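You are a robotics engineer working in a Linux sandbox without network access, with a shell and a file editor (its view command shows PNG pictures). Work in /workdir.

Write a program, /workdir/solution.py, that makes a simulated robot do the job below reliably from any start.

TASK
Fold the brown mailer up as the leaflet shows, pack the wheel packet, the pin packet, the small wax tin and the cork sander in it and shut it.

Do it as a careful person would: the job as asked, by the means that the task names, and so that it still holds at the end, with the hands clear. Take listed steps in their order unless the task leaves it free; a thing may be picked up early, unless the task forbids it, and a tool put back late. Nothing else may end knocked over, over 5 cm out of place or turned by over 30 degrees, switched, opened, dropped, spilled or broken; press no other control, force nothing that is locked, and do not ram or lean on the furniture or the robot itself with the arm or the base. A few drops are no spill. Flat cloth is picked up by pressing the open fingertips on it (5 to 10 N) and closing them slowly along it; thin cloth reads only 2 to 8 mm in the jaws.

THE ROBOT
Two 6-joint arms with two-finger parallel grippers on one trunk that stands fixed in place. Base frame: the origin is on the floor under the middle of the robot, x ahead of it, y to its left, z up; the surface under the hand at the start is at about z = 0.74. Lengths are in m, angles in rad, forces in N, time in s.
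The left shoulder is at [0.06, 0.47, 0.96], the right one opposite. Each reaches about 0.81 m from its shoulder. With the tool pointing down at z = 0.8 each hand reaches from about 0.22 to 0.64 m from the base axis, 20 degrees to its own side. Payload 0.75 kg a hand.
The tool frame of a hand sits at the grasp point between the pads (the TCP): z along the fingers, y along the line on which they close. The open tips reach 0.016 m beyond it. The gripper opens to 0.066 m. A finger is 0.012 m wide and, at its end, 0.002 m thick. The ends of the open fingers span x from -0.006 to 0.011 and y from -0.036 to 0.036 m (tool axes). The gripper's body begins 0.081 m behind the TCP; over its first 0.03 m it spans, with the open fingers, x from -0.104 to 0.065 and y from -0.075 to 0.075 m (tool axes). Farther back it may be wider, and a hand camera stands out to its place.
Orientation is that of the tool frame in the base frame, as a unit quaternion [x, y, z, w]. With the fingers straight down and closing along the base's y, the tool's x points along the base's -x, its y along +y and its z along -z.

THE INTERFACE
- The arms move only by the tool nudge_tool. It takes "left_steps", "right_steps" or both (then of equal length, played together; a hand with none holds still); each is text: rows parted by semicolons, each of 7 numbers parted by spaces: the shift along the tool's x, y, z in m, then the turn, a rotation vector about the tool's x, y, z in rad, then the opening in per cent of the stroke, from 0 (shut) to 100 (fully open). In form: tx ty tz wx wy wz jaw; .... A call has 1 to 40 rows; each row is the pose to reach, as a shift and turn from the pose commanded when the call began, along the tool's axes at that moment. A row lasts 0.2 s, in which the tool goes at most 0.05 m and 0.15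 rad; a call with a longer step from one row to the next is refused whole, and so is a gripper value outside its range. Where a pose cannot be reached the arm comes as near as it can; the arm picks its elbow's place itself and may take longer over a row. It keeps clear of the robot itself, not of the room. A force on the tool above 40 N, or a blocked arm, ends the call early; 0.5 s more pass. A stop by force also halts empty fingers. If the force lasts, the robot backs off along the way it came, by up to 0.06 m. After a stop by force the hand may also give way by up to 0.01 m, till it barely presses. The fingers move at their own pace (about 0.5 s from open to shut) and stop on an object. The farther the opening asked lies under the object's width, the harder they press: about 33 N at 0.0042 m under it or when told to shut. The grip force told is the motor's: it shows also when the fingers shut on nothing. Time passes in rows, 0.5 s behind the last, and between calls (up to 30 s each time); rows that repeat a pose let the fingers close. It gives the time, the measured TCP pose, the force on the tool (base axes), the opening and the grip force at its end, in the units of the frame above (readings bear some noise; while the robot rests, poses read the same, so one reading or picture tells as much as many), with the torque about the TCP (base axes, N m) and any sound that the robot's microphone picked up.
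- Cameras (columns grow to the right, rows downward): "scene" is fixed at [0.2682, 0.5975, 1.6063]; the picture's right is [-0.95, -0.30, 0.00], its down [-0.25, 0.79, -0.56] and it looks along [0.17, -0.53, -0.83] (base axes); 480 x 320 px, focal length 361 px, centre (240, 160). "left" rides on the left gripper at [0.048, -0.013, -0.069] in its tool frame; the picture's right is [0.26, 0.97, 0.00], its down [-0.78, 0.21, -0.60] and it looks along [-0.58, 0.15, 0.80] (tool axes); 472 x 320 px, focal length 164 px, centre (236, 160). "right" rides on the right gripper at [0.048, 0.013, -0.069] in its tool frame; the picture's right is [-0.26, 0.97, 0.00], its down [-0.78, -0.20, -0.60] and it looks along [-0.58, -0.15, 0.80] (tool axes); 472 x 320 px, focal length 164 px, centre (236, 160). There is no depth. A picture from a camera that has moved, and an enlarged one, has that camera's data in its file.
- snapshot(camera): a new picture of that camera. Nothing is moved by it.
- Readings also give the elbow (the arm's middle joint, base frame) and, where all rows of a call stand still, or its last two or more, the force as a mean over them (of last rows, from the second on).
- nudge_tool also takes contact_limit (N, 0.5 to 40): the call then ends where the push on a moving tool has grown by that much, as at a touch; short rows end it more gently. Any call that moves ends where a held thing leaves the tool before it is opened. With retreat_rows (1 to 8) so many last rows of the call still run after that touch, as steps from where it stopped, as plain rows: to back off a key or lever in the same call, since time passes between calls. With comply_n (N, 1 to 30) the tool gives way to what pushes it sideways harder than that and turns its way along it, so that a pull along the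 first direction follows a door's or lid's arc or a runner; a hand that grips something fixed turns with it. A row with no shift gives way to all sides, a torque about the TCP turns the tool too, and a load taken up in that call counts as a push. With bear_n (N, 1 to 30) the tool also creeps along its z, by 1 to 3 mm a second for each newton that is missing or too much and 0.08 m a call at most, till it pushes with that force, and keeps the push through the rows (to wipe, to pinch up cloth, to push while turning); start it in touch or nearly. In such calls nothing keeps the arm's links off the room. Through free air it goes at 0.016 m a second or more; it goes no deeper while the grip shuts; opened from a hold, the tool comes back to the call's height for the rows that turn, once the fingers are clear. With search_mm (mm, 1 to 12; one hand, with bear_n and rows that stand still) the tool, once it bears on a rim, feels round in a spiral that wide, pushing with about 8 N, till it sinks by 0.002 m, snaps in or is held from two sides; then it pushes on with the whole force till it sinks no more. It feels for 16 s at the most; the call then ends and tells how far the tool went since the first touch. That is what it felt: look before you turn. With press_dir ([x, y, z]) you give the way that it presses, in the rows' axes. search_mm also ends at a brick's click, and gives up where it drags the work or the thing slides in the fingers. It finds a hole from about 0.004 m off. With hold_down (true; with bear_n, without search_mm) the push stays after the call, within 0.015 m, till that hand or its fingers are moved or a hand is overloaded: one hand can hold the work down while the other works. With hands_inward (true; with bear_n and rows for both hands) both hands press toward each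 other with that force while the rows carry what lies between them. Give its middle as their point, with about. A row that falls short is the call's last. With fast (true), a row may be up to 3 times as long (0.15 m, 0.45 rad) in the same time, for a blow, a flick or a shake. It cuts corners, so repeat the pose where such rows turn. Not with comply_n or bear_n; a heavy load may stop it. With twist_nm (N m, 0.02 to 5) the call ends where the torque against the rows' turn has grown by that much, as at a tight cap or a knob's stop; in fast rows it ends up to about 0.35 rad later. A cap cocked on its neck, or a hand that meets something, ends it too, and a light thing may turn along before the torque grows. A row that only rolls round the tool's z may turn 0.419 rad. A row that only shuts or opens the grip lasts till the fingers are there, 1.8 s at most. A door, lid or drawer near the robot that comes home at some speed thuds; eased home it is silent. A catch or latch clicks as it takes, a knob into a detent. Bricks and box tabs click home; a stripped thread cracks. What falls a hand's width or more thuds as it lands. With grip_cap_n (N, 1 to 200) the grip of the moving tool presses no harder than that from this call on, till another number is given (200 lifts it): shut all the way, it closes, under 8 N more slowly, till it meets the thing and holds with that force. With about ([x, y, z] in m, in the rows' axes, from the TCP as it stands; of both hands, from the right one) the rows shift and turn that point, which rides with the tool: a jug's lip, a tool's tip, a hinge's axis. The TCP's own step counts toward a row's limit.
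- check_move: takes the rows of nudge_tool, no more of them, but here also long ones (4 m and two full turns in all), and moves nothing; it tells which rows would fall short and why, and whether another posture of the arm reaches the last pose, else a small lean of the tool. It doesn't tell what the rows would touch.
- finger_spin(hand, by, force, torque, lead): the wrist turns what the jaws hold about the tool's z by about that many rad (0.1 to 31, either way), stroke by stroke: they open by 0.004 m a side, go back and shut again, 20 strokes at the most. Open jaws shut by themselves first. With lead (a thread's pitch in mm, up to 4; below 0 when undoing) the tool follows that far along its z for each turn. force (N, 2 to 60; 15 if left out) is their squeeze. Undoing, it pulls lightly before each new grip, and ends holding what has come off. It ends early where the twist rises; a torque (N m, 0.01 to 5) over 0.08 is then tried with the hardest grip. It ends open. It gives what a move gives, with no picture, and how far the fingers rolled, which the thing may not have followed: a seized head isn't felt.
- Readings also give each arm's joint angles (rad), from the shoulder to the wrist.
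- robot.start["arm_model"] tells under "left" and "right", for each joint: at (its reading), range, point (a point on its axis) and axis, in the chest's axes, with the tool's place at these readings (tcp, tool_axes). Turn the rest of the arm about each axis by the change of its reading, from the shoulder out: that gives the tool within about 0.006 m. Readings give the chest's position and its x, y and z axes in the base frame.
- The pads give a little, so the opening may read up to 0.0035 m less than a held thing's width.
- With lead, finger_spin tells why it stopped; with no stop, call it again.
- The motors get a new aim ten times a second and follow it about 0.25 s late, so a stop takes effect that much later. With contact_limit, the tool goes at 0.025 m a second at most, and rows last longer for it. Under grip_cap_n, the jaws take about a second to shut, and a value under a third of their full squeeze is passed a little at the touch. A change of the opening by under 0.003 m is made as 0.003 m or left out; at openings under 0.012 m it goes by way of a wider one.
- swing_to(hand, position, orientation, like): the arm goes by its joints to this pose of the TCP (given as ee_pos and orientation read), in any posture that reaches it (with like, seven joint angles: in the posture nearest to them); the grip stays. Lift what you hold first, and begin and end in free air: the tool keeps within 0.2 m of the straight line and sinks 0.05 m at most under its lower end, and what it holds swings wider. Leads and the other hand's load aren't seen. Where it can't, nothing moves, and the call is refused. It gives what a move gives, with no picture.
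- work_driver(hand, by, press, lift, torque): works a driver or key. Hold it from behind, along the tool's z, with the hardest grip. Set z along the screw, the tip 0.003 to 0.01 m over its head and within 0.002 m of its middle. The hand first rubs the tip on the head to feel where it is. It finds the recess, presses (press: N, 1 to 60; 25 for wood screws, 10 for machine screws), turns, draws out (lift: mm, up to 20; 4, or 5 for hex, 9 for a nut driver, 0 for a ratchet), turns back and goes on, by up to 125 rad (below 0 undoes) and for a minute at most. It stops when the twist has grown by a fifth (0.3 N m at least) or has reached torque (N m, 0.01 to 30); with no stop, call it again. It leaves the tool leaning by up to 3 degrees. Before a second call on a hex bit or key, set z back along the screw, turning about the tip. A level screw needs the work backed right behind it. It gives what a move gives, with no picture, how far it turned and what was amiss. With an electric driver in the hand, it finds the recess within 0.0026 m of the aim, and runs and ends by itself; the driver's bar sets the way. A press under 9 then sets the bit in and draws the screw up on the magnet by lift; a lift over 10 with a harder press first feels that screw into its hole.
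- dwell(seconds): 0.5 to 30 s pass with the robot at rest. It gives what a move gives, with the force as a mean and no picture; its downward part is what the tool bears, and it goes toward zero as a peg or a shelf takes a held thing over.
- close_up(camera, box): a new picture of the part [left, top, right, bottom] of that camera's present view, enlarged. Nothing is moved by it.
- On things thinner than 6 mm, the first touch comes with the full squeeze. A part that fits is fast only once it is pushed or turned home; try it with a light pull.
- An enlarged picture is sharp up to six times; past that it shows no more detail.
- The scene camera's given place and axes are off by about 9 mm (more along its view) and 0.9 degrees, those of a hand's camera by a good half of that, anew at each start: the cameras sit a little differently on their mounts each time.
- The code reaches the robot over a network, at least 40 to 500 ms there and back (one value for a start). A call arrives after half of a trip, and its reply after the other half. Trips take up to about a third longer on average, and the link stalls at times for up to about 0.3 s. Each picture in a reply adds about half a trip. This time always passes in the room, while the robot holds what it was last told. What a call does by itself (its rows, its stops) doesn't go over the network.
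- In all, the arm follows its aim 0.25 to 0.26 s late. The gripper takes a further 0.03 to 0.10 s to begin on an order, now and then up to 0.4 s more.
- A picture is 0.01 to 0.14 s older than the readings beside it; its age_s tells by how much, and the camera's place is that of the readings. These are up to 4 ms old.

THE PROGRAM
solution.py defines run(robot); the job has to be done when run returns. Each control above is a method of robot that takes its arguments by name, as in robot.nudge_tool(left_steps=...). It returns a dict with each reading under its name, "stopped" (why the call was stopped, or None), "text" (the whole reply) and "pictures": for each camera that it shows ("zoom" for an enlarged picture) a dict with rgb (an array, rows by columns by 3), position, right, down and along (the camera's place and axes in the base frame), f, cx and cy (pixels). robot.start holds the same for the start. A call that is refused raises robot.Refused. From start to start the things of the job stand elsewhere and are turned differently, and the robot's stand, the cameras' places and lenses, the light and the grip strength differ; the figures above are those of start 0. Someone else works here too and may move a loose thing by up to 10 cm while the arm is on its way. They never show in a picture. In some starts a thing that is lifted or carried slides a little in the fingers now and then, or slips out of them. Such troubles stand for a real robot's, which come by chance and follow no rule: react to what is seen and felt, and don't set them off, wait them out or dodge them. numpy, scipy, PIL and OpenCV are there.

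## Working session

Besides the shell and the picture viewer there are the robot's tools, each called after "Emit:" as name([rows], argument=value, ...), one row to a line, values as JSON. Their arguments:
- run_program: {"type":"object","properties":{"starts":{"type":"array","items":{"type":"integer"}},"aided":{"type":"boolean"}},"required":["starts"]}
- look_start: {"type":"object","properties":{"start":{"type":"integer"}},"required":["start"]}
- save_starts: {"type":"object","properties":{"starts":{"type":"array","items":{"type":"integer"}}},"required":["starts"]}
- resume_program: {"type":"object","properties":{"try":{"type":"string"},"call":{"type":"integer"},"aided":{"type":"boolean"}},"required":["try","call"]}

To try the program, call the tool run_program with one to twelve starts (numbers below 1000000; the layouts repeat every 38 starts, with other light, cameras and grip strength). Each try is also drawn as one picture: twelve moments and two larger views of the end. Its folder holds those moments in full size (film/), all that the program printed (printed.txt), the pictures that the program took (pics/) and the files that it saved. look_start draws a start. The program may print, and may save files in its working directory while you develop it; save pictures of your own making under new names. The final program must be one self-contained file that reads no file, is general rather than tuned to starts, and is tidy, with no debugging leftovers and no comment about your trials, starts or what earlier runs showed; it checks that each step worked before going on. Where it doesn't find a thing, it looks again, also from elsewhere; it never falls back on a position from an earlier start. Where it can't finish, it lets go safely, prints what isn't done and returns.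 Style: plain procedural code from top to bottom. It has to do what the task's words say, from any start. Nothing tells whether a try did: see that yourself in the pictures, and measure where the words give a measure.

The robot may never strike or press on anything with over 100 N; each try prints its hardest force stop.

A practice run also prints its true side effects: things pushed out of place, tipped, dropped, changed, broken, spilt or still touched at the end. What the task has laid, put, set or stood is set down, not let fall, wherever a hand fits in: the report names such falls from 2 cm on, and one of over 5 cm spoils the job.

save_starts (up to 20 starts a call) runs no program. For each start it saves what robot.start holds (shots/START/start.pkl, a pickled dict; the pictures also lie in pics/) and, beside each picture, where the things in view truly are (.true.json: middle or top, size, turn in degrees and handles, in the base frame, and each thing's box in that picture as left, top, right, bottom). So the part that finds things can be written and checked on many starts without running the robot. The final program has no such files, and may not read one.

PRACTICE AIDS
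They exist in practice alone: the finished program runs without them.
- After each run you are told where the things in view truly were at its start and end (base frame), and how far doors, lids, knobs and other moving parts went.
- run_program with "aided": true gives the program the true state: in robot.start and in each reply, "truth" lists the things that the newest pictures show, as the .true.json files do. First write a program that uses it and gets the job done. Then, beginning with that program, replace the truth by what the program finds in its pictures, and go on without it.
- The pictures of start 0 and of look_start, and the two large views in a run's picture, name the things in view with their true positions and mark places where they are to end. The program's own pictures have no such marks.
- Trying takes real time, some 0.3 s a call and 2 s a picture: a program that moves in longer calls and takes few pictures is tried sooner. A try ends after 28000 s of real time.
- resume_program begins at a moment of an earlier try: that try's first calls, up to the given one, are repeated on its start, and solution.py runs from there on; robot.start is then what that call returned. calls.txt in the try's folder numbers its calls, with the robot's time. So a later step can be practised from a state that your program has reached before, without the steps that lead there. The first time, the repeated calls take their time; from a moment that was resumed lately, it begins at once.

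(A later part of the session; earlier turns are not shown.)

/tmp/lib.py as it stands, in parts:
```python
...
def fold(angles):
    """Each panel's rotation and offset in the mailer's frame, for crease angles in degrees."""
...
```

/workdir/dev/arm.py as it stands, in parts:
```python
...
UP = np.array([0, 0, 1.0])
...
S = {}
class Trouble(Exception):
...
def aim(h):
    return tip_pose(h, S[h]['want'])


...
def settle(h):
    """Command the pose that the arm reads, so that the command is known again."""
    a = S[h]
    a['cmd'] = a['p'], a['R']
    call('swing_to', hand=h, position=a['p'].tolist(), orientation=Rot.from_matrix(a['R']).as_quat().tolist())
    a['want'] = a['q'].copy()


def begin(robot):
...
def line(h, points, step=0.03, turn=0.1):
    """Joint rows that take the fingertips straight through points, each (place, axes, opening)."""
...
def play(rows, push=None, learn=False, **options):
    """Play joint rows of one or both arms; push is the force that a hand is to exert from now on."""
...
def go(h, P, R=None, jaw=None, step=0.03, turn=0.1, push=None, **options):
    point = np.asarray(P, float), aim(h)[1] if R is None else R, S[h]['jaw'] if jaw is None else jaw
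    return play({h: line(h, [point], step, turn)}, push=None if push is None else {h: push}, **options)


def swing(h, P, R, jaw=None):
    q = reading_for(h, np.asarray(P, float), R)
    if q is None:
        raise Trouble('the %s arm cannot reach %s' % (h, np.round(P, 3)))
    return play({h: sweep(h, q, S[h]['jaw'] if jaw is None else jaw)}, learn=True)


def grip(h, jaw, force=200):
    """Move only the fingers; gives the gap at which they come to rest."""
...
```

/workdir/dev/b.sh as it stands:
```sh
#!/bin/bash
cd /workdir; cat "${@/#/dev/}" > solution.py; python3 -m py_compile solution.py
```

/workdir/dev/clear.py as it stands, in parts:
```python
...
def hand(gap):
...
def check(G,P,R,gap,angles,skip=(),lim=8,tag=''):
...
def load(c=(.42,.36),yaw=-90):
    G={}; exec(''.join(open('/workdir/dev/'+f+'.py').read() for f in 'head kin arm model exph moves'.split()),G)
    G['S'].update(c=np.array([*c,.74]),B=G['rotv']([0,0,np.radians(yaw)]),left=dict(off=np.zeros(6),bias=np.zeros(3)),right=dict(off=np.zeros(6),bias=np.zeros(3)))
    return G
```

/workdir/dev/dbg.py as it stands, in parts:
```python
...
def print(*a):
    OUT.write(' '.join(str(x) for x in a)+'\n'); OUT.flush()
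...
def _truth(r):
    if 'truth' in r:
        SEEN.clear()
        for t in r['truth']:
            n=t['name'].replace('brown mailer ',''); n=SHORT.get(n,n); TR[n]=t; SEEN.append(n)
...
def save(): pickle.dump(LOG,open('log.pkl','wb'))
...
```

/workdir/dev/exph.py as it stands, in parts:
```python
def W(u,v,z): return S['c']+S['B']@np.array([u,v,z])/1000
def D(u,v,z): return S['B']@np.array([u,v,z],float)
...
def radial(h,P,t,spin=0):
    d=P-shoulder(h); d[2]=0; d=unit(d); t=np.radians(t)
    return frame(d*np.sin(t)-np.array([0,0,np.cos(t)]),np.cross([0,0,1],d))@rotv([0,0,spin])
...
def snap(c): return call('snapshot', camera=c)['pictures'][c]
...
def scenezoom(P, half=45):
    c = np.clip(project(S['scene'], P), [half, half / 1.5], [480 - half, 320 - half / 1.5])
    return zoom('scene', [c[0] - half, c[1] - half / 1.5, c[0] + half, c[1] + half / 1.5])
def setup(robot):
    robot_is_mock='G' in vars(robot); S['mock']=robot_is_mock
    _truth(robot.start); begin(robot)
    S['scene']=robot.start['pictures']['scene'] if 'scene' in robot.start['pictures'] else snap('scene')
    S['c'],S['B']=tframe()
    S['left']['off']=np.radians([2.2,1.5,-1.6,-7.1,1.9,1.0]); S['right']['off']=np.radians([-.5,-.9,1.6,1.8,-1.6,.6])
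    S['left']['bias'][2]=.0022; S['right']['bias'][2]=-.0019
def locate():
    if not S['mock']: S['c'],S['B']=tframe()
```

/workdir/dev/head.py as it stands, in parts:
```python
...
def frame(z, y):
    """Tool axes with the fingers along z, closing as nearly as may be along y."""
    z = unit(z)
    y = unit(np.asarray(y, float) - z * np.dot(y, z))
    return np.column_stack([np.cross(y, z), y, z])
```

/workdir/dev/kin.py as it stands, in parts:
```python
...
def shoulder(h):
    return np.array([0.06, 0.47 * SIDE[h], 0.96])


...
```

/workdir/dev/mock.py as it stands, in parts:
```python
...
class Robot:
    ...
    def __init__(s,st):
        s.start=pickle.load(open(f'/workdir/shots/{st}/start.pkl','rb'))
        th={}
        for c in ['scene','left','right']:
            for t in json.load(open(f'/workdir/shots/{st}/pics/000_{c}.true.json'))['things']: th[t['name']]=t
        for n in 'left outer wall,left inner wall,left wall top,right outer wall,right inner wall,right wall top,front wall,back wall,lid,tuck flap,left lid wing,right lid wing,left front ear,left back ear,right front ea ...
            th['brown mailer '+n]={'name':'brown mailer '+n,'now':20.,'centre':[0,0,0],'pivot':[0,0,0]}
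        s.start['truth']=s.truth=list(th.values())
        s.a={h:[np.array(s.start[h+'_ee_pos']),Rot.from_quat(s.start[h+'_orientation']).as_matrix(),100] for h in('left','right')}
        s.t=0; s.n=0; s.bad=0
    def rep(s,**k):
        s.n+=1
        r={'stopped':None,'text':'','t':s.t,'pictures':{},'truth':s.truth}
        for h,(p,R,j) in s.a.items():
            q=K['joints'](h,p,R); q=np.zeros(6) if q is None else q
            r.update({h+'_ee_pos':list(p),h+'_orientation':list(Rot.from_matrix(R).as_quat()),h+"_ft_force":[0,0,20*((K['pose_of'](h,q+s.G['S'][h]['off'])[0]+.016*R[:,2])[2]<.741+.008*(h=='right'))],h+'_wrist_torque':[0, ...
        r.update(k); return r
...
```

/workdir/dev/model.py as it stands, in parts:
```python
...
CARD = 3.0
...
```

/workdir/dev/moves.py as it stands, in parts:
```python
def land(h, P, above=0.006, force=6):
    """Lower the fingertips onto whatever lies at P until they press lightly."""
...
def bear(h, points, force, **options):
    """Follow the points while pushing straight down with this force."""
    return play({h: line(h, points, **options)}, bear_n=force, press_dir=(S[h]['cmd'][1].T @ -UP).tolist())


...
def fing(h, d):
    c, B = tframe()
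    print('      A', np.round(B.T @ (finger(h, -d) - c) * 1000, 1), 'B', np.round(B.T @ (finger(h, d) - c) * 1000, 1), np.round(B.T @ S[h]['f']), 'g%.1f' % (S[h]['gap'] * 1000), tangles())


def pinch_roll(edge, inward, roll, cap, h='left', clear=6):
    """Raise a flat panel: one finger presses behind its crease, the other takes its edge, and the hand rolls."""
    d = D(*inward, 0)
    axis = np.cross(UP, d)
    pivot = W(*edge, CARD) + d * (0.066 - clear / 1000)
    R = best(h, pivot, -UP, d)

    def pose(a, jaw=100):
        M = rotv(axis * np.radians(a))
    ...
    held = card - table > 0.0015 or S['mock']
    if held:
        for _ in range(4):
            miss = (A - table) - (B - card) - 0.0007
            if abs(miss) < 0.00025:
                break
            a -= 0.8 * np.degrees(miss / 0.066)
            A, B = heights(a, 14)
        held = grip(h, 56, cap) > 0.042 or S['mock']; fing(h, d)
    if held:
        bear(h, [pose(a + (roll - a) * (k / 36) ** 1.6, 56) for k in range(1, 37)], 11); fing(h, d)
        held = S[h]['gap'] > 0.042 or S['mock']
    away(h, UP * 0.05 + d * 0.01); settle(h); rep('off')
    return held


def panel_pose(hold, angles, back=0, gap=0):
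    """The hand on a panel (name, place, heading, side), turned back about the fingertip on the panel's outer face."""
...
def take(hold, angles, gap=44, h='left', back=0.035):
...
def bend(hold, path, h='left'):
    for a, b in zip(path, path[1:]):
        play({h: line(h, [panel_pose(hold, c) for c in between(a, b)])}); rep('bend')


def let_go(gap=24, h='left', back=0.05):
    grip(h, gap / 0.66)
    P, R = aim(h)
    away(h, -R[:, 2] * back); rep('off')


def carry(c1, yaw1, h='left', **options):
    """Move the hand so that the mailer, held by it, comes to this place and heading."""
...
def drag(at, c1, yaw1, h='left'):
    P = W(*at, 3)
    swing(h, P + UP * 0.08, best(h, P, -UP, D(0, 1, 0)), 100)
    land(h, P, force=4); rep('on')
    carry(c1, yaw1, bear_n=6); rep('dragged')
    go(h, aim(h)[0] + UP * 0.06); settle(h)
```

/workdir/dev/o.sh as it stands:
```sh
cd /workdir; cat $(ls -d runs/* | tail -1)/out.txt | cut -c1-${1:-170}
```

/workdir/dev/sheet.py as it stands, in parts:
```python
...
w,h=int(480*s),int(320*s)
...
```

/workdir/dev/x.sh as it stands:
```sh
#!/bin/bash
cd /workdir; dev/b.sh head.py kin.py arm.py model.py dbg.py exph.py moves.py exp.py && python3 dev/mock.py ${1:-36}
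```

```bash
cd /workdir; dev/o.sh 150
```

```text
#13 on l [-186.1    0.4    2.7] F [-1.  0. 13.] g65.9 | box [0. 0. 2.] -84.0 0 
#14 dragged l [-177.9    8.7    3.5] F [ 7.  4. 11.] g65.7 | box [15.  0.  2.] -83.0 0 
   step 2.8
      A [-143.9   79.    -0.1] B [-83.1  79.6   1.9] [-2. -6. 10.] g60.8 
      A [-133.6   80.4   30.2] B [-91.6  80.6   2.6] [-3. -2. 13.] g50.3 earBL=36
#37 off l [-101.    77.8   58. ] F [ 0. -0.  2.] g38.2 | box [6. 4. 2.] -82.0 0 earBL=13
   step 3.1
      A [-141.6   81.4   -1. ] B [-81.9  81.9   1.4] [-2. -6. 15.] g59.8 earBL=13
      A [-125.    79.7   35.5] B [-83.7  80.7   2.1] [ 1. -2. 17.] g53.1 earBL=60
#57 off l [-98.7  78.9  59.4] F [0. 0. 1.] g38.6 | box [11.  0.  2.] -83.0 0 earBL=27
#60 at edge l [-111.3   82.1   18.6] F [-1. -4.  2.] g38.6 | box [0. 0. 2.] -83.0 0 earBL=27
#62 gripped l [-110.4   84.7   18.9] F [-1. -2.  4.] g2.0 | box [3. 2. 2.] -83.0 0 earBL=42
#63 carried l [-111.1   81.2   18.1] F [ 3. -4.  2.] g2.0 | box [ 5. -1.  3.] -90.0 0 earBL=42
#64 bend l [-82.1  80.5  27.1] F [-2. -7.  1.] g2.0 | box [ 5. -3.  3.] -89.0 0 earBL=107
#65 bend l [-105.7   79.8   22.6] F [ 2. -5.  2.] g2.0 | box [ 4. -4.  2.] -90.0 0 earBL=57
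#67 off l [-135.2   81.    67.2] F [ 1. -1. -4.] g23.9 | box [ 4. -3.  2.] -90.0 0 earBL=54
#71 at edge l [-103.5   93.    21.5] F [-1.  9. -4.] g36.0 | box [0. 0. 2.] -90.0 0 earBL=54
#73 gripped l [-103.2   93.    21.9] F [-1.  5.  0.] g2.0 | box [ 7. -1.  5.] -91.0 1 earBL=51
#74 bend l [-107.9   81.4   33.7] F [-2.  6. -1.] g2.2 | box [ 7. -3.  4.] -90.0 3 back=24 earBL=36
#75 bend l [-109.4   74.4   36.7] F [-1.  3.  2.] g2.4 | box [ 7. -4.  4.] -91.0 2 back=43 earBL=22
#76 bend l [-110.3   66.2   37.1] F [0. 1. 4.] g2.4 | box [ 5. -8.  2.] -94.0 1 back=65 earBL=9 front=1
#77 bend l [-111.6   58.2   38.6] F [-2.  4. -2.] g2.2 | box [ 4. -6.  2.] -95.0 0 back=87 earBL=5 front=1
#78 bend l [-112.9   40.7   34.9] F [-1.  4. -2.] g2.0 | box [ 4. -6.  2.] -95.0 1 back=122 earBL=-5 front=1
#79 bend l [-111.5   36.1   32.5] F [-4.  3. -2.] g2.0 | box [ 5. -5.  2.] -94.0 1 back=136 earBL=-16 front=1
#80 bend l [-110.9   33.7   31.5] F [-1.  4. -2.] g2.7 | box [ 6. -5.  2.] -94.0 1 back=142 earBL=-20 front=1
#81 bend l [-111.7   32.8   28.6] F [-0.  4.  9.] g4.1 | box [ 6. -5.  2.] -94.0 0 back=144 earBL=-18 front=1
#83 bend l [-111.5   37.9   30.9] F [ 2. -4.  3.] g2.0 | box [ -0. -17.   2.] -102.0 1 back=132 earBL=-6 earFL=1 front=1
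#84 bend l [-113.2   54.3   39.3] F [ 1. -2.  6.] g2.0 | box [ 6. -5. 20.] -97.0 7 back=102 earBL=4 earFL=1 front=1 innerL=1 outerL=1 topL=5
#86 off l [-154.6   46.9   66.1] F [ 1. -2. -3.] g23.9 | box [  2. -10.   1.] -95.0 0 back=77 earBL=10 earFL=1 innerL=1 topL=1
#96 on l [-185.4   -0.9    0.3] F [ 2. -6.  7.] g65.9 | box [0. 0. 2.] -95.0 0 back=77 earBL=10 earFL=1 front=1
#97 dragged l [-186.2    0.5   -0.6] F [ 3. -8.  8.] g65.9 | box [  2. -30.   1.] -110.0 0 back=70 earBL=10 earFL=1 front=1
   step 3.7
      A [-146.7  -79.7   -2.2] B [-82.4 -78.9   0.8] [ 2. -4. 20.] g64.3 back=70 earBL=10 earFL=1
      A [-124.5  -79.8   27.9] B [-87.4 -79.2   2.8] [-0. -1.  2.] g44.8 back=70 earBL=10 earFL=16
#119 off l [-98.3 -78.3  63.7] F [0. 2. 3.] g35.8 | box [-1.  3.  2.] -111.0 0 back=70 earBL=10 earFL=16
   step 3.6
      A [-142.5  -79.2   -2. ] B [-82.2 -78.6   0.7] [ 2. -4. 22.] g60.3 back=70 earBL=10 earFL=16
      A [-129.2  -76.1   33.4] B [-92.7 -75.5   2.5] [-1. -4. 17.] g47.9 back=69 earBL=10 earFL=56
#139 off l [-97.  -77.9  61.3] F [1. 2. 2.] g37.4 | box [10. -3. 19.] -108.0 9 back=69 earBL=10 earFL=56
#142 at edge l [-112.1  -79.4   21. ] F [-4.  4. -3.] g40.5 | box [3. 1. 2.] -108.0 0 back=69 earBL=10 earFL=28
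#144 gripped l [-111.6  -79.1   21.2] F [-3.  3. -0.] g2.0 | box [6. 1. 2.] -108.0 0 back=67 earBL=10 earFL=43
#145 bend l [-80.8 -81.2  30.1] F [-1. -4.  4.] g2.0 | box [ 1. -4.  1.] -107.0 0 back=67 earBL=10 earFL=108
#146 bend l [-105.7  -83.1   25.9] F [ 2. -4.  2.] g2.0 | box [ 6. -4.  2.] -108.0 0 back=67 earBL=10 earFL=57
#148 off l [-133.6  -82.9   65.8] F [ 1. -1. -3.] g23.9 | box [ 6. -4.  1.] -107.0 0 back=67 earBL=10 earFL=54
#151 at edge l [-104.   -92.2   17.8] F [ 2. -3.  2.] g36.0 | box [0. 0. 1.] -107.0 0 back=67 earBL=10 earFL=54
#153 gripped l [-105.2  -90.2   17.8] F [ 1. -1.  3.] g2.0 | box [1. 2. 2.] -107.0 1 back=67 earBL=10 earFL=53
#154 bend l [-108.2  -80.4   29.3] F [ 2. -4.  4.] g2.2 | box [3. 5. 3.] -107.0 2 back=67 earBL=10 earFL=35 front=26
#155 bend l [-110.3  -73.7   32.9] F [ 4. -4.  3.] g2.2 | box [3. 5. 3.] -107.0 2 back=67 earBL=10 earFL=21 front=46
#156 bend l [-112.   -66.7   34.9] F [ 2. -2.  4.] g2.2 | box [2. 6. 3.] -107.0 1 back=67 earBL=10 earFL=5 front=66
#157 bend l [-112.1  -57.2   36.3] F [ 3. -4.  3.] g2.2 | box [2. 6. 3.] -106.0 1 back=67 earBL=10 front=86
#158 bend l [-111.3  -39.7   32.3] F [ 4. -5.  4.] g2.1 | box [2. 6. 3.] -106.0 1 back=67 earBL=10 earFL=-10 front=122
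#159 bend l [-111.5  -33.6   28.9] F [ 2. -5.  4.] g2.0 | box [1. 6. 2.] -107.0 1 back=67 earBL=10 earFL=-20 front=137
#160 bend l [-111.2  -30.3   28.2] F [ 2. -7.  7.] g2.8 | box [1. 7. 3.] -107.0 2 back=67 earBL=10 earFL=-22 front=142
#161 bend l [-110.7  -28.2   25.1] F [ 2. -8.  8.] g4.1 | box [2. 8. 2.] -107.0 0 back=67 earBL=10 earFL=-22 front=145
#163 bend l [-112.4  -35.4   33.1] F [-2.  5. -3.] g2.0 | box [-3. 16.  5.] -101.0 3 back=67 earBL=10 earFL=-11 front=129 outerL=1
#164 bend l [-113.6  -49.9   38.4] F [-3.  4. -3.] g2.0 | box [-4. 16. 10.] -100.0 4 back=68 earBL=10 earFL=6 front=97 outerL=2
#166 off l [-153.4  -44.6   66.4] F [ 2. -1. -4.] g23.9 | box [-6. 19.  2.] -100.0 0 back=67 earBL=10 earFL=7 front=80 topL=1
#168 up l [-156.7  -46.9  165.7] F [ 1. -1. -3.] g23.9 | box [0. 0. 2.] -100.0 0 earBL=10 earFL=7 front=80 topL=1
```

```bash
cd /workdir; cat dev/ld.py; python3 - <<'E'
import sys,pickle; sys.path.insert(0,'dev')
from clear import *
L=pickle.load(open('runs/038_start36/log.pkl','rb'))
G=load(); G['S']['left']['off']=np.radians([2.2,1.5,-1.6,-7.1,1.9,1.0]); G['S']['left']['bias'][2]=.0022
for i in (77,78,79,80,158,159,160):
    n,a,r=L[i]; q=r['state']['left']['q']; P,R=G['tip_pose']('left',q)
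    T={t['name']:t for t in r['truth']}; m=T['brown mailer']; w=T['brown mailer back wall' if i<100 else 'brown mailer front wall']; e=T['brown mailer left back ear' if i<100 else 'brown mailer left front ear']
    G['S'].update(c=np.array([*m['centre'][:2],.74]),B=G['rotv']([0,0,np.radians(m['yaw'])]))
    wn,en=('back','earBL') if i<100 else ('front','earFL')
    A={wn:w['now'],en:e['now']}; M,t=G['fold'](A)[en]
    p=G['S']['B'].T@(P-G['S']['c'])*1000
    print(i,A,'hold',np.round(M.T@(p-t),1),'y.n',np.round(M.T@G['S']['B'].T@R[:,1],2),'tq',r['left_wrist_torque'],r['left_finger_gap'])
    check(G,P,R,3,A,skip=[en],lim=20)
E
python3 dev/sheet.py last 'zoom' 0:4 2 1.2 2>&1 | tail -1; cat dev/sheet.py
```

```text
import pickle,glob,sys
def rdir(d,s='*'):
    if d=='last': return sorted(glob.glob('/workdir/runs/*_start%s'%s))[-1]
    return glob.glob('/workdir/runs/%03d_start%s'%(int(d),s))[0]
def load(d,s='*'): return pickle.load(open(rdir(d,s)+'/log.pkl','rb'))
77 {'back': 122.0, 'earBL': -5.3} hold [-120.5   95.5    3.7] y.n [ 0.   -0.04  1.  ] tq [-0.31, 0.16, -0.19] 0.002
 q [-0.5  0.6  2.2  1.3  1.1 -0.3] lump/table 15
78 {'back': 136.3, 'earBL': -16.5} hold [-119.6   95.     4. ] y.n [-0.   -0.04  1.  ] tq [-0.2, 0.17, -0.12] 0.002
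 q [-0.5  0.6  2.2  1.4  1.  -0.7]
79 {'back': 141.5, 'earBL': -19.7} hold [-120.    95.6    4.6] y.n [-0.03 -0.1   0.99] tq [-0.29, 0.33, -0.06] 0.0027
 q [-0.5  0.5  2.3  1.5  1.  -1. ] rail/table 19 rail/innerL 19 cam/wingL 16
80 {'back': 144.3, 'earBL': -18.5} hold [-120.4   94.2    5.1] y.n [-0.06 -0.16  0.98] tq [-0.07, 0.49, 0.02] 0.0041
 q [-0.5  0.6  2.3  1.6  1.  -1.2] rail/table 12 rail/innerL 11 cam/wingL 13
158 {'front': 137.0, 'earFL': -19.9} hold [-114.3  -87.8    1.5] y.n [-0.01 -0.04 -1.  ] tq [-0.16, -0.25, 0.13] 0.002
 q [-0.2  0.8  1.7  0.7  1.5  1.5] rail/table 19 rail/innerL 17
159 {'front': 142.2, 'earFL': -22.3} hold [-114.   -88.4    1.6] y.n [ 0.02 -0.11 -0.99] tq [-0.2, -0.4, 0.08] 0.0028
 q [-0.2  0.8  1.6  0.7  1.5  1.7] rail/table 16 rail/innerL 15
160 {'front': 145.0, 'earFL': -21.9} hold [-113.7  -86.8    2.9] y.n [ 0.05 -0.17 -0.98] tq [-0.24, -0.48, 0.06] 0.0041
 q [-0.2  0.9  1.5  0.6  1.6  1.8] f+/front 20 f-/outerL 18 rail/table 9 rail/innerL 8
ValueError: cannot write empty image
import sys,glob
from PIL import Image,ImageDraw
d=sys.argv[1]
if d=='last': d=sorted(glob.glob('/workdir/runs/*'))[-1]
elif not d.startswith('/'): d=glob.glob('/workdir/runs/%s_*'%d)[0]
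pat=sys.argv[2] if len(sys.argv)>2 else '*'
fs=sorted(f for f in glob.glob(d+'/pics/%s.png'%pat) if '/000_' not in f)
if len(sys.argv)>3: fs=eval('fs[%s]'%sys.argv[3])
n=int(sys.argv[4]) if len(sys.argv)>4 else 3
s=float(sys.argv[5]) if len(sys.argv)>5 else 1
w,h=int(480*s),int(320*s)
W=Image.new('RGB',(w*n,h*((len(fs)+n-1)//n)))
for i,f in enumerate(fs):
    im=Image.open(f).convert('RGB'); im=im.resize((int(im.width*s),int(im.height*s)),Image.LANCZOS); ImageDraw.Draw(im).text((2,2),f.split('/')[-1][:-4],fill=(255,255,0))
    W.paste(im,(w*(i%n),h*(i//n)))
W.save('/tmp/v.png'); print(d,len(fs))
```

```bash
cd /workdir; ls runs/038_start36/pics; python3 dev/sheet.py last '*' 0:4 2 1.2 2>&1 | tail -1
```

```text
000_left.json
000_left.png
000_right.json
000_right.png
000_scene.json
000_scene.png
104_zoom.json
104_zoom.png
109_zoom.json
109_zoom.png
194_zoom.json
194_zoom.png
200_zoom.json
200_zoom.png
/workdir/runs/038_start36 4
```

View /tmp/v.png

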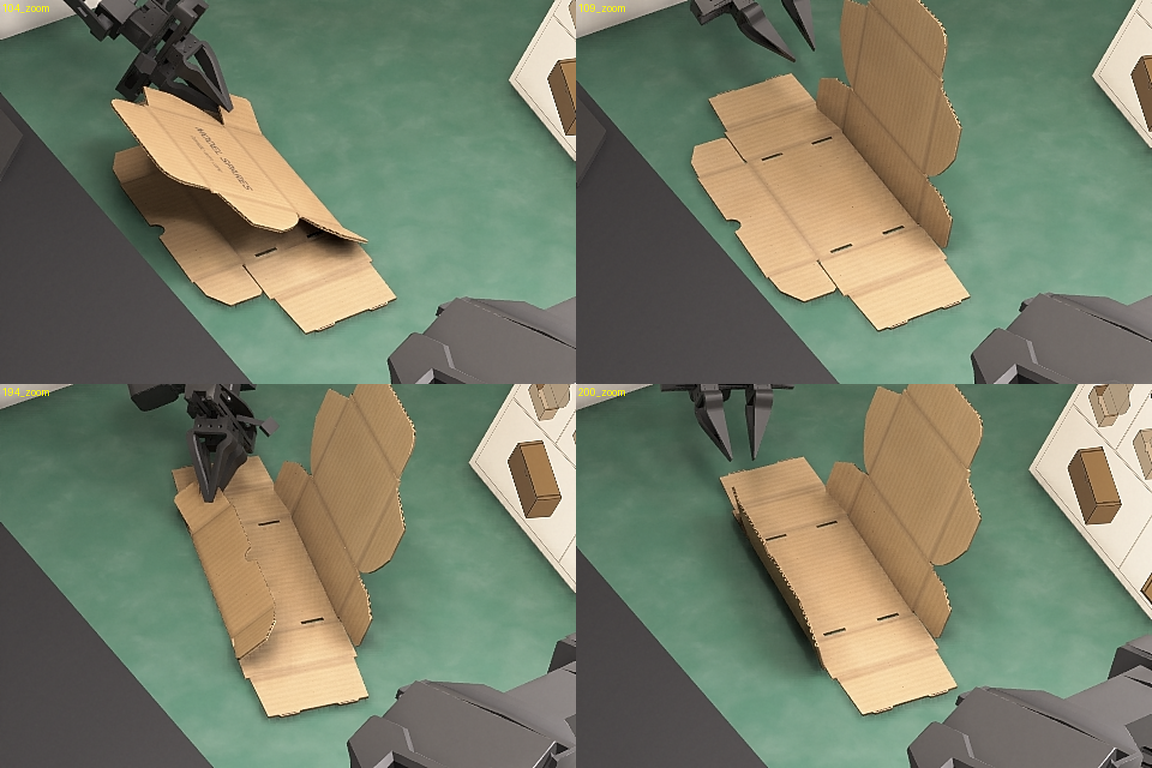

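```bash
cd /workdir
cat > /tmp/c.py <<'E'
import sys; sys.path.insert(0,'/workdir/dev')
from clear import *
G=load((.42,.31),-100); W,D,frame,fold=G['W'],G['D'],G['frame'],G['fold']
def tipat(panel,at,A):
    M,t=fold(A)[panel]; return W(*(M@[*at,-2]+t))
for u,lu,lv,y in ((-70,-.9,.7,(1,1,0)),(-70,-.9,.7,(-1,-1,0)),(-70,-.9,.7,(-1,1,0)),(-70,-.9,.7,(1,-1,0)),(-75,-1.1,.55,(0,1,0)),(-75,-1.1,.55,(0,-1,0))):
  print(u,lu,lv,y)
  for a in(60,75,90,120):
    A={'back':a,'front':70}; R=frame(-D(lu,lv,1),D(*y)); check(G,tipat('back',(u,104),A),R,0,A,tag=a,lim=5,skip=['back'])
E
python3 /tmp/c.py
```

```text
-70 -0.9 0.7 (1, 1, 0)
60 q [-0.   1.1  0.8  0.5  1.8 -2.5] f+/lid 0 f+/wingL 0 f-/lid 0 f-/earBL 2 f-/wingL 0 rail/x 0.635 rail/wingL 0 cam/x 0.608 motor/x 0.622 motor/wingL 3 wrist/x 0.691
75 q [-0.   1.1  1.   0.5  1.8 -2.6] f+/lid 0 f+/wingL 4 f-/lid 0 f-/earBL 3 f-/wingL 0 rail/x 0.624 rail/wingL 0 motor/x 0.611 wrist/x 0.680
90 q [-0.   1.   1.1  0.5  1.8 -2.6] f+/lid 2 f-/lid 0 f-/wingL 0 rail/x 0.612 wrist/x 0.668
120 q [-0.   0.9  1.2  0.5  1.7 -2.6] f-/lid 3 wrist/x 0.644
-70 -0.9 0.7 (-1, -1, 0)
60 q [-0.   1.1  0.8  0.5  1.9  0.6] f+/lid 0 f+/earBL 2 f+/wingL 0 f-/lid 0 f-/wingL 0 rail/x 0.637 rail/wingL 0 cam/wingL 0 motor/x 0.646 motor/wingL 3 lump/x 0.675 wrist/x 0.694
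75 q [-0.   1.1  0.9  0.5  1.8  0.6] f+/lid 0 f+/earBL 3 f+/wingL 0 f-/lid 0 f-/wingL 4 rail/x 0.626 rail/wingL 0 cam/lid 0 cam/wingL 0 motor/x 0.635 lump/x 0.664 wrist/x 0.683
90 q [-0.   1.   1.   0.5  1.8  0.6] f+/lid 0 f+/wingL 0 f-/lid 2 rail/x 0.614 motor/x 0.623 lump/x 0.652 wrist/x 0.671
120 q [-0.   0.9  1.2  0.5  1.7  0.5] f+/lid 3 lump/x 0.628 wrist/x 0.647
-70 -0.9 0.7 (-1, 1, 0)
60 q [-0.   1.1  0.8  0.6  1.9 -1.1] f+/lid 3 f+/earBL 1 f+/wingL 1 f-/lid 0 f-/earBL 3 f-/wingL 0 rail/x 0.635 rail/wingL 0 cam/wingL 3 motor/x 0.647 motor/wingL 2 lump/x 0.677 wrist/x 0.694
75 q [-0.   1.1  0.9  0.5  1.8 -1.1] f+/lid 4 f+/earBL 2 f+/wingL 4 f-/lid 0 f-/earBL 3 f-/wingL 0 rail/x 0.624 rail/lid 3 rail/wingL 0 cam/wingL 0 motor/x 0.636 lump/x 0.666 wrist/x 0.683
90 q [-0.   1.   1.   0.5  1.8 -1.1] f+/earBL 4 f-/lid 0 f-/earBL 4 f-/wingL 0 rail/x 0.612 rail/wingL 0 motor/x 0.624 lump/x 0.654 wrist/x 0.671
120 q [-0.   0.9  1.2  0.5  1.7 -1.2] f-/lid 2 f-/wingL 4 lump/x 0.630 wrist/x 0.647
-70 -0.9 0.7 (1, -1, 0)
60 q [-0.   1.1  0.8  0.5  1.8  2.1] f+/lid 0 f+/earBL 3 f+/wingL 0 f-/lid 3 f-/earBL 1 f-/wingL 1 rail/x 0.634 rail/wingL 0 cam/x 0.625 motor/x 0.622 motor/wingL 2 wrist/x 0.691
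75 q [-0.   1.1  1.   0.5  1.8  2. ] f+/lid 0 f+/earBL 3 f+/wingL 0 f-/lid 4 f-/earBL 2 f-/wingL 4 rail/x 0.623 rail/wingL 0 cam/x 0.614 motor/x 0.611 wrist/x 0.680
90 q [-0.   1.   1.1  0.5  1.8  2. ] f+/lid 0 f+/earBL 4 f+/wingL 0 f-/earBL 4 rail/x 0.611 rail/wingL 0 cam/x 0.602 wrist/x 0.668
120 q [-0.   0.9  1.2  0.5  1.7  2. ] f+/lid 2 f+/wingL 4 wrist/x 0.644
-75 -1.1 0.55 (0, 1, 0)
60 q [-0.1  1.   1.   0.6  1.7 -2.1] f+/lid 0 f+/earBL 5 f+/wingL 0 f-/lid 0 f-/earBL 0 f-/wingL 0 rail/x 0.636 rail/wingL 0 motor/x 0.606 wrist/x 0.663
75 q [-0.1  1.   1.1  0.6  1.7 -2.1] f+/lid 2 f+/wingL 5 f-/lid 0 f-/earBL 0 f-/wingL 0 rail/x 0.625 rail/wingL 0 lump/flap 3 wrist/x 0.652
90 q [-0.1  0.9  1.2  0.6  1.7 -2.1] f+/lid 5 f-/lid 0 f-/earBL 0 f-/wingL 0 rail/x 0.613 rail/wingL 2 wrist/x 0.640
120 q [-0.1  0.9  1.3  0.6  1.6 -2.2] f-/lid 5 f-/earBL 1 wrist/x 0.616
-75 -1.1 0.55 (0, -1, 0)
60 q [-0.1  1.1  1.   0.6  1.7  1.1] f+/lid 0 f+/earBL 0 f+/wingL 0 f-/lid 0 f-/earBL 5 f-/wingL 0 rail/x 0.637 rail/wingL 0 cam/wingL 0 motor/x 0.611 lump/x 0.618 wrist/x 0.664
75 q [-0.1  1.   1.1  0.6  1.7  1. ] f+/lid 0 f+/earBL 0 f+/wingL 0 f-/lid 2 f-/wingL 5 rail/x 0.626 rail/wingL 0 motor/x 0.600 lump/x 0.607 wrist/x 0.653
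90 q [-0.1  1.   1.2  0.6  1.7  1. ] f+/lid 0 f+/earBL 0 f+/wingL 0 f-/lid 5 rail/x 0.614 rail/wingL 4 wrist/x 0.641
120 q [-0.1  0.9  1.3  0.6  1.6  0.9] f+/lid 5 f+/earBL 1 wrist/x 0.617
```

```bash
cd /workdir/dev; cat >> moves.py <<'E'


def hold_down(at, force=16, h='right'):
    """Pin the mailer to the table with the open fingertips of the idle hand."""
    P = W(*at, CARD)
    tilt = np.interp(np.hypot(*(P - shoulder(h))[:2]), [0.55, 0.64, 0.72], [5, 28, 47])
    R = radial(h, P, tilt)
    swing(h, P + UP * 0.09, R, 100)
    land(h, P, force=4)
    play({h: line(h, [(aim(h)[0], R, 100)] * 6)}, bear_n=force, press_dir=(S[h]['cmd'][1].T @ -UP).tolist(), hold_down=True)
    rep('held', h)


def on_face(panel, at, angles, off=0):
    """The point off mm beyond a panel's outer face."""
    M, t = fold(angles)[panel]
    return W(*(M @ [*at, -off] + t))
E
cat > exp.py <<'E'
def pic(): scenezoom(W(0,0,30),70)
def crease(name,sv,u,lean0,lean1,y):
    h='left'
    def pose(a):
        s=np.clip((a-95)/45,0,1); l=(1-s)*np.array(lean0)+s*np.array(lean1)
        return on_face(name,(u,sv*106),{name:a},3),frame(-D(*l,1),D(*y)),0
    P,R,_=pose(55)
    swing(h,P+D(-.09,sv*.02,.08),R,0); go(h,P+D(-.05,sv*.01,0),learn=True); go(h,P,step=.01); rep('behind')
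    for a0,a1 in((55,90),(90,115),(115,140)):
        play({h:line(h,[pose(a) for a in np.linspace(a0,a1,9)[1:]])}); rep('push')
    for f in(14,20,26):
        bear(h,[pose(145)]*8,f); rep('bear %d'%f)
    pic()
    go(h,pose(150)[0]); rep('up')
    play({h:line(h,[pose(a) for a in np.linspace(150,70,20)])}); rep('back')
    go(h,aim(h)[0]+D(-.08,sv*.02,.05)); settle(h); rep('off'); locate()
def run(robot):
    setup(robot)
    try:
        hold_down((188,0))
        crease('back',1,-65,(-.8,.6),(-.3,.2),(-1,1,0))
        crease('front',-1,0,(0,-.45),(0,-.2),(1,0,0))
        pic()
    finally:
        save()
E
cat > /workdir/dev/mk.py <<'E'
E
python3 - <<'E'
s=open('mock.py').read()
s=s.replace("        s.start['truth']=s.truth","        if os.environ.get('BOX'):\n            x,y,a=map(float,os.environ['BOX'].split(',')); th['brown mailer'].update(centre=[x,y,.741],yaw=a)\n        s.start['truth']=s.truth")
open('mock.py','w').write(s)
s=open('exph.py').read()
s=s.replace("    _truth(robot.start); begin(robot)\n    S['scene']=robot.start['pictures']['scene'] if 'scene' in robot.start['pictures'] else snap('scene')","    _truth(robot.start); begin(robot)\n    S['scene']=snap('scene')")
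open('exph.py','w').write(s)
E
rm mk.py; BOX=.421,.301,-100 ./x.sh; tail -3 ../runs/038_start36/calls.txt | cut -c1-100
```

```text
166 297.6 s nudge_tool
167 297.8 s close_up
168 299.4 s nudge_toolTraceback (most recent call last):
  File "/workdir/dev/mock.py", line 60, in <module>
    r=Robot(int(st)); r.G={}; exec(compile(open('/workdir/solution.py').read(),'/workdir/solution.py','exec'),r.G); r.G['run'](r); print('ok',st,r.n,'calls',round(r.t),'s')
                                                                                                                    ~~~~~~~~~~^^^
  File "/workdir/solution.py", line 532, in run
    crease('back',1,-65,(-.8,.6),(-.3,.2),(-1,1,0))
    ~~~~~~^^^^^^^^^^^^^^^^^^^^^^^^^^^^^^^^^^^^^^^^^
  File "/workdir/solution.py", line 519, in crease
    swing(h,P+D(-.09,sv*.02,.08),R,0); go(h,P+D(-.05,sv*.01,0),learn=True); go(h,P,step=.01); rep('behind')
    ~~~~~^^^^^^^^^^^^^^^^^^^^^^^^^^^^
  File "/workdir/solution.py", line 237, in swing
    raise Trouble('the %s arm cannot reach %s' % (h, np.round(P, 3)))
Trouble: the left arm cannot reach [0.555 0.435 0.859]
```

```bash
cd /workdir/dev; sed -i 's/^        hold_down((188,0))/        drag((-186,0),(.33,.29),-80); locate()\n        hold_down((188,0))/' exp.py; BOX=.421,.301,-100 ./x.sh
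```

```text
call 38 left {'platform'} [0.206 0.332 0.788] [ 1.1   0.04  2.76 -0.96  0.43 -0.83]
call 39 left {'platform'} [0.226 0.285 0.788] [ 1.12  0.14  2.58 -0.82  0.48 -0.97]
call 40 left {'platform'} [0.254 0.286 0.803] [ 1.    0.09  2.55 -0.78  0.48 -1.13]
ok 36 51 calls 93 s
```

Emit:
resume_program(try="038_start36", call=168, aided=true)

```text
start 36: the program ran to its end; ended at 399 s after 58 calls; force stops 0; side effects: post box right side is still touched; post box right inner is still touched; picture: runs/039_start36/film.png
truly, at the start (base frame, m): brown mailer middle [0.33, 0.13, 0.741], turned -84.0 degrees; wheel packet middle [0.423, -0.206, 0.765], turned -6.0 degrees; brown mailer inside top [0.334, 0.13, 0.743], turned -84.0 degrees; pin packet middle [0.421, -0.278, 0.765], turned 7.0 degrees; small wax tin middle [0.329, -0.206, 0.765], turned -90.0 degrees; cork sander middle [0.329, -0.278, 0.765], turned -12.0 degrees; goods board middle [0.375, -0.24, 0.748], turned -90.0 degrees; brown mailer right outer wall middle [0.343, 0.008, 0.741], turned to -0.0 degrees (shut 90.0, open 0.0); brown mailer right back ear middle [0.426, 0.024, 0.741], turned to 0.0 degrees (shut 90.0, open 0.0); brown mailer back wall middle [0.416, 0.139, 0.741], turned to -0.0 degrees (shut 90.0, open 0.0); brown mailer right wall top middle [0.346, -0.024, 0.741], turned to 0.0 degrees (shut 90.0, open 0.0); brown mailer right front ear middle [0.258, 0.007, 0.741], turned to -0.0 degrees (shut 90.0, open 0.0); brown mailer front wall middle [0.246, 0.121, 0.741], turned to 0.0 degrees (shut 90.0, open 0.0); brown mailer right inner wall middle [0.35, -0.056, 0.741], turned to 0.0 degrees (shut 90.0, open 0.0); brown mailer right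 lid wing middle [0.51, 0.045, 0.741], turned to 0.0 degrees (shut 90.0, open 0.0); brown mailer lid middle [0.499, 0.147, 0.741], turned to -0.0 degrees (shut 90.0, open 0.0)
truly, at the end (base frame, m): brown mailer middle [0.365, 0.275, 0.741], turned -74.0 degrees; wheel packet middle [0.423, -0.206, 0.765], turned -6.0 degrees; brown mailer inside top [0.369, 0.276, 0.743], turned -74.0 degrees; pin packet middle [0.421, -0.278, 0.765], turned 7.0 degrees; small wax tin middle [0.329, -0.206, 0.765], turned -90.0 degrees; cork sander middle [0.329, -0.278, 0.765], turned -12.0 degrees; brown mailer right inner wall middle [0.416, 0.096, 0.741], turned to -0.5 degrees (shut 90.0, open 0.0); brown mailer right wall top middle [0.408, 0.126, 0.741], turned to 0.5 degrees (shut 90.0, open 0.0); brown mailer right outer wall middle [0.399, 0.157, 0.741], turned to -0.1 degrees (shut 90.0, open 0.0); brown mailer left front ear middle [0.274, 0.367, 0.769], turned to -16.2 degrees (shut 90.0, open 0.0); brown mailer right back ear middle [0.46, 0.183, 0.768], turned to -8.4 degrees (shut 90.0, open 0.0); brown mailer right front ear middle [0.329, 0.15, 0.77], turned to -33.1 degrees (shut 90.0, open 0.0); brown mailer front wall middle [0.312, 0.26, 0.77], turned to 92.2 degrees (shut 90.0, open 0.0); brown mailer left outer wall middle [0.331, 0.393, 0.742], turned to 0.1 degrees (shut 90.0, open 0.0); brown mailer left wall top middle [0.322, 0.424, 0.742], turned to 1.0 degrees (shut 90.0, open 0.0); brown mailer right lid wing middle [0.505, 0.208, 0.828], turned to 0.8 degrees (shut 90.0, open 0.0)
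truly, parts that move: brown mailer right outer wall turns from 90 (shut) to 0 (open) degrees: -0 at the start, -0.1 to 5.6 on the way, -0.1 at the end; brown mailer right back ear turns from 90 (shut) to 0 (open) degrees: 0 at the start, -21.8 to 0 on the way, -8.4 at the end; brown mailer back wall turns from 90 (shut) to 0 (open) degrees: -0 at the start, -0.6 to 144.3 on the way, 78.6 at the end; brown mailer right wall top turns from 90 (shut) to 0 (open) degrees: 0 at the start, -0.7 to 0.7 on the way, 0.5 at the end; brown mailer right front ear turns from 90 (shut) to 0 (open) degrees: -0 at the start, -57.2 to 0.7 on the way, -33.1 at the end; brown mailer front wall turns from 90 (shut) to 0 (open) degrees: 0 at the start, -0.3 to 157.8 on the way, 92.2 at the end; brown mailer right inner wall turns from 90 (shut) to 0 (open) degrees: 0 at the start, -0.6 to 0.7 on the way, -0.5 at the end; brown mailer right lid wing turns from 90 (shut) to 0 (open) degrees: 0 at the start, 0 to 0.9 on the way, 0.8 at the end
```

```bash
cd /workdir; dev/o.sh 150
```

```text
#15 on l [-186.3    0.7   -0.1] F [ 1. -1. 10.] g65.9 | box [0. 0. 2.] -100.0 0 back=67 earBL=10 earFL=7 front=80
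#16 dragged l [-184.2   17.2    3.6] F [-0. 10. 14.] g64.5 | box [-2. 29.  2.] -76.0 0 back=68 earBL=10 earFL=7 front=79
#29 held r [184.    4.4   6.7] F [ 7. -7. 16.] g65.9 | box [-3.  3.  2.] -75.0 0 earBL=10 earBR=-4 earFL=7
#32 behind l [-87.4 106.7  53.2] F [-24.  10.  14.] g0.0 | box [ 1. 13.  7.] -77.0 3 back=74 earBL=10 earBR=-4 lid=-4 outerR=4 wingL=7
#33 push l [-79.7  78.7  61.1] F [-18.  11.  10.] g0.0 | box [ 5. 14.  8.] -78.0 4 back=95 earBL=13 earBR=-5 lid=-23 outerR=4 wingL=23
#34 push l [-75.2  50.5  53.6] F [-14.   9.   6.] g0.0 | box [ 6. 16.  9.] -78.0 5 back=133 earBL=3 earBR=-7 lid=-72 outerL=-3 outerR=5 wingL=56
#35 push l [-83.2  46.4  50.5] F [-28.  10.  18.] g0.0 | box [ 8. 14. 10.] -78.0 6 back=143 earBL=-16 earBR=-13 earFL=7 outerL=-2 outerR=6 wingL=75
#36 bear 14 l [-80.5  38.8  49.7] F [-27.  10.  18.] g0.0 | box [13.  9. 10.] -76.0 6 back=144 earBL=-18 earBR=-18 earFL=7 outerL=-2 outerR=6 wingL=75
#37 bear 20 l [-78.8  36.7  48.1] F [-26.   6.  20.] g0.0 | box [15.  6. 10.] -75.0 5 earBL=-19 earBR=-19 earFL=7 outerL=-2 outerR=5 wingL=74 wingR=1
#38 bear 26 l [-77.9  37.3  39.1] F [-29.   6.  24.] g0.0 | box [21.  6.  6.] -75.0 3 earBL=-21 earBR=-22 earFL=7 outerL=-2 outerR=3 wingL=76 wingR=1
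#40 up l [-76.7  33.1  32.8] F [-23.   7.  18.] g0.0 | box [26.  2.  3.] -74.0 1 earBL=-20 earBR=-21 earFL=7 earFR=-6 outerL=-2 wingL=78
#41 back l [-67.7  79.4  43.5] F [-3. -5.  4.] g0.0 | box [26.  2.  1.] -74.0 0 back=101 earBL=-3 earBR=-8 earFR=-6 lid=-49 wingL=34
#43 off l [-147.9   97.2   89.9] F [-1.  1.  2.] g0.0 | box [26.  2.  1.] -74.0 0 earBL=-3 earBR=-8 earFR=-6 wingL=36 wingR=1
#46 behind l [ -1.  -90.9  37.8] F [-4. -0.  2.] g0.0 | box [-1.  0.  1.] -74.0 0 back=79 earBR=-8 earFL=7 earFR=-6 front=80 wingR=1
#47 push l [ -0.3 -62.3  50.7] F [-1. -1. -2.] g0.0 | box [-1.  0.  1.] -74.0 0 back=79 earBR=-8 earFL=7 earFR=-6 front=81 wingR=1
#48 push l [ -0.4 -39.9  49.1] F [-5. -3.  7.] g0.0 | box [-1.  0.  2.] -74.0 0 back=79 earBR=-8 earFL=7 earFR=-6 front=107 wingR=1
#49 push l [ -0.7 -20.8  37.3] F [-5. -3.  6.] g0.0 | box [-1.  0.  1.] -74.0 0 back=79 earBR=-8 earFR=-6 front=134 lid=-47
#50 bear 14 l [ -0.8 -15.5  31. ] F [-9. -3. 15.] g0.0 | box [-1.  0.  1.] -74.0 0 back=79 earBR=-8 earFL=-15 earFR=-14 front=143 lid=-47
#51 bear 20 l [ -0.2 -13.5  28.2] F [-10.   2.  19.] g0.0 | box [-1.  0.  1.] -74.0 0 back=79 earBR=-8 earFL=-27 earFR=-25 front=148 lid=-47
#52 bear 26 l [  0.  -11.3  24.2] F [-19.  -3.  27.] g0.0 | box [-1.  0.  1.] -74.0 0 back=79 earBR=-8 earFL=-45 earFR=-43 front=153 lid=-47
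#54 up l [-0.  -9.8 20.9] F [-18.  -2.  26.] g0.0 | box [-1.  0.  1.] -74.0 0 back=79 earBR=-8 earFL=-59 earFR=-57 front=158 lid=-47
move cut short: out of reach, approached as far as the arm can: row 14 (row 14: the arm would meet the robot's body; short by 0.005 m and 0.017 rad)
#55 back l [  4.6 -49.2  26.8] F [4. 7. 4.] g0.0 | box [-2.  1.  1.] -74.0 0 back=79 earBR=-8 earFL=-16 earFR=-33 front=119 wingR=1
#57 off l [-73.9 -73.   79.7] F [-1. -2.  2.] g0.0 | box [-2.  1.  1.] -74.0 0 earBR=-8 earFL=-16 earFR=-33 front=92 topL=1 wingR=1
```

```bash
cd /workdir
cat > /tmp/c.py <<'E'
import sys; sys.path.insert(0,'/workdir/dev')
from clear import *
psi=np.radians(float(sys.argv[1]))
for wall,ear,sv,oth,c,yaw in(('back','earBL',1,{},(.36,.32),-85),('front','earFL',-1,{'back':85,'earBL':-30},(.42,.32),-105)):
  G=load(c,yaw)
  for sign in(1,-1):
    hold=(ear,(-106,sv*99),(np.cos(psi),-sv*np.sin(psi)),sign)
    if G['panel_pose'](hold,{wall:90})[1][2,0]<0: continue
    print(wall,sign)
    for a,e in((0,60),(15,50),(30,40),(50,20),(70,5),(90,0),(110,-10),(125,-25),(135,-40),(145,-55),(153,-65),(160,-70)):
        A={wall:a,ear:e,**oth}; P,R,_=G['panel_pose'](hold,A); check(G,P,R,3,A,skip=[ear,wall],tag=(a,e),lim=10)
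E
python3 /tmp/c.py 33
```

```text
back 1
(0, 60) q [-0.1  0.9  1.4  0.4  1.5  2.8] wrist/x 0.605
(15, 50) q [-0.2  0.7  1.6  0.5  1.3  2.5]
(30, 40) q [-0.2  0.7  1.8  0.7  1.2  2.1]
(50, 20) q [-0.3  0.7  1.9  0.9  1.2  1.4]
(70, 5) q [-0.4  0.7  1.9  0.9  1.3  0.9] lump/table 9
(90, 0) q [-0.4  0.6  2.   1.   1.2  0.5]
(110, -10) q [-0.4  0.6  2.1  1.1  1.1  0. ]
(125, -25) q [-0.4  0.5  2.2  1.   1.  -0.2]
(135, -40) q [-0.3  0.4  2.2  0.9  0.9 -0.4]
(145, -55) q [-0.2  0.3  2.3  0.8  0.7 -0.4]
(153, -65) q [-0.1  0.3  2.4  0.8  0.5 -0.5]
(160, -70) q [-0.   0.2  2.5  1.   0.3 -0.7]
front -1
(0, 60) q [-0.4  0.4  2.6  1.7  0.7 -2.1]
(15, 50) q [-0.4  0.4  2.4  1.1  0.8 -1.4]
(30, 40) q [-0.4  0.5  2.2  0.9  1.  -0.9]
(50, 20) q [-0.4  0.6  2.1  0.8  1.2 -0.4]
(70, 5) q [-0.4  0.7  2.   0.8  1.3  0. ] lump/table 9
(90, 0) q [-0.4  0.7  1.8  0.8  1.4  0.5]
(110, -10) q [-0.3  0.7  1.8  0.7  1.4  0.9]
(125, -25) q [-0.3  0.7  1.8  0.7  1.3  1.3]
(135, -40) q [-0.2  0.6  1.9  0.7  1.1  1.6]
(145, -55) q [-0.1  0.5  1.9  0.5  1.   2.1]
(153, -65) q [-0.   0.5  1.9  0.4  1.   2.4]
(160, -70) q [0.  0.6 1.8 0.2 1.1 2.6] cam/wingL 0
```

```bash
cd /workdir/dev; python3 - <<'E'
s=open('moves.py').read()
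s=s.replace("def pinch_roll(edge, inward, roll, cap, h='left', clear=6):","def pinch_roll(edge, inward, roll, cap, give, h='left', clear=6):")
s=s.replace("""        bear(h, [pose(a + (roll - a) * (k / 36) ** 1.6, 56) for k in range(1, 37)], 11); fing(h, d)
        held = S[h]['gap'] > 0.042 or S['mock']
""","""        jaw = (S[h]['gap'] - give) / 0.00066
        bear(h, [pose(a + (roll - a) * (k / 36) ** 1.6, jaw) for k in range(1, 37)], 10); fing(h, d)
""")
s=s.replace("held = grip(h, 56, cap) > 0.042","held = grip(h, 66, cap) > 0.047")
open('moves.py','w').write(s)
E
cat > exp.py <<'E'
def lift(name,e,d):
    for _ in range(5):
        n=int(TR[name]['now']>8) if name in TR else 0
        pinch_roll(e,d,(34,40)[n],(5,3)[n],(.007,.010)[n]); locate()
        if TR[name]['now']>(19 if S['mock'] else 21): return
    raise Trouble('flat')
def pic(): scenezoom(W(0,0,30),70)
def wall(name,ear,sv,place=None):
    lift(ear,(-141.8,sv*80),(1,0))
    hold=(ear,(-118,sv*82),(1,0),1)
    if panel_pose(hold,{ear:90})[1][:,0]@D(0,-1,0)<0: hold=hold[:3]+(-1,)
    take(hold,{ear:42},40)
    if place: carry(*place); rep('carried')
    bend(hold,[{ear:42},{ear:118},{ear:62}]); let_go(); locate()
    hold=(ear,(-104,sv*98),(.84,-sv*.54),1)
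    if panel_pose(hold,{name:90})[1][2,0]<0: hold=hold[:3]+(-1,)
    take(hold,{ear:59},26)
    bend(hold,[{ear:59},{name:30,ear:40},{name:50,ear:20},{name:70,ear:5},{name:90},{name:110,ear:-10},{name:125,ear:-25},{name:135,ear:-38},{name:145,ear:-50}])
    for f in (14,20,26):
        bear('left',[panel_pose(hold,{name:152,ear:-58})]*6,f); rep('bear')
    pic()
    S['left']['want']=S['left']['q'].copy()
    bend(hold,[{name:145,ear:-50},{name:135,ear:-38},{name:125,ear:-25},{name:110,ear:-10},{name:92}])
    let_go(); settle('left'); locate(); pic()
def run(robot):
    setup(robot)
    try:
        swing('right',np.array([.35,-.35,.9]),radial('right',np.array([.35,-.35,.9]),0))
        drag((-186,0),(.31,.22),-80); locate()
        wall('back','earBL',1,((.36,.32),-90))
        drag((-186,0),(.44,.31),-100); locate()
        wall('front','earFL',-1)
        go('left',aim('left')[0]+UP*.1); rep('up')
    finally:
        save()
E
./x.sh
```

```text
ok 36 132 calls 230 s
```

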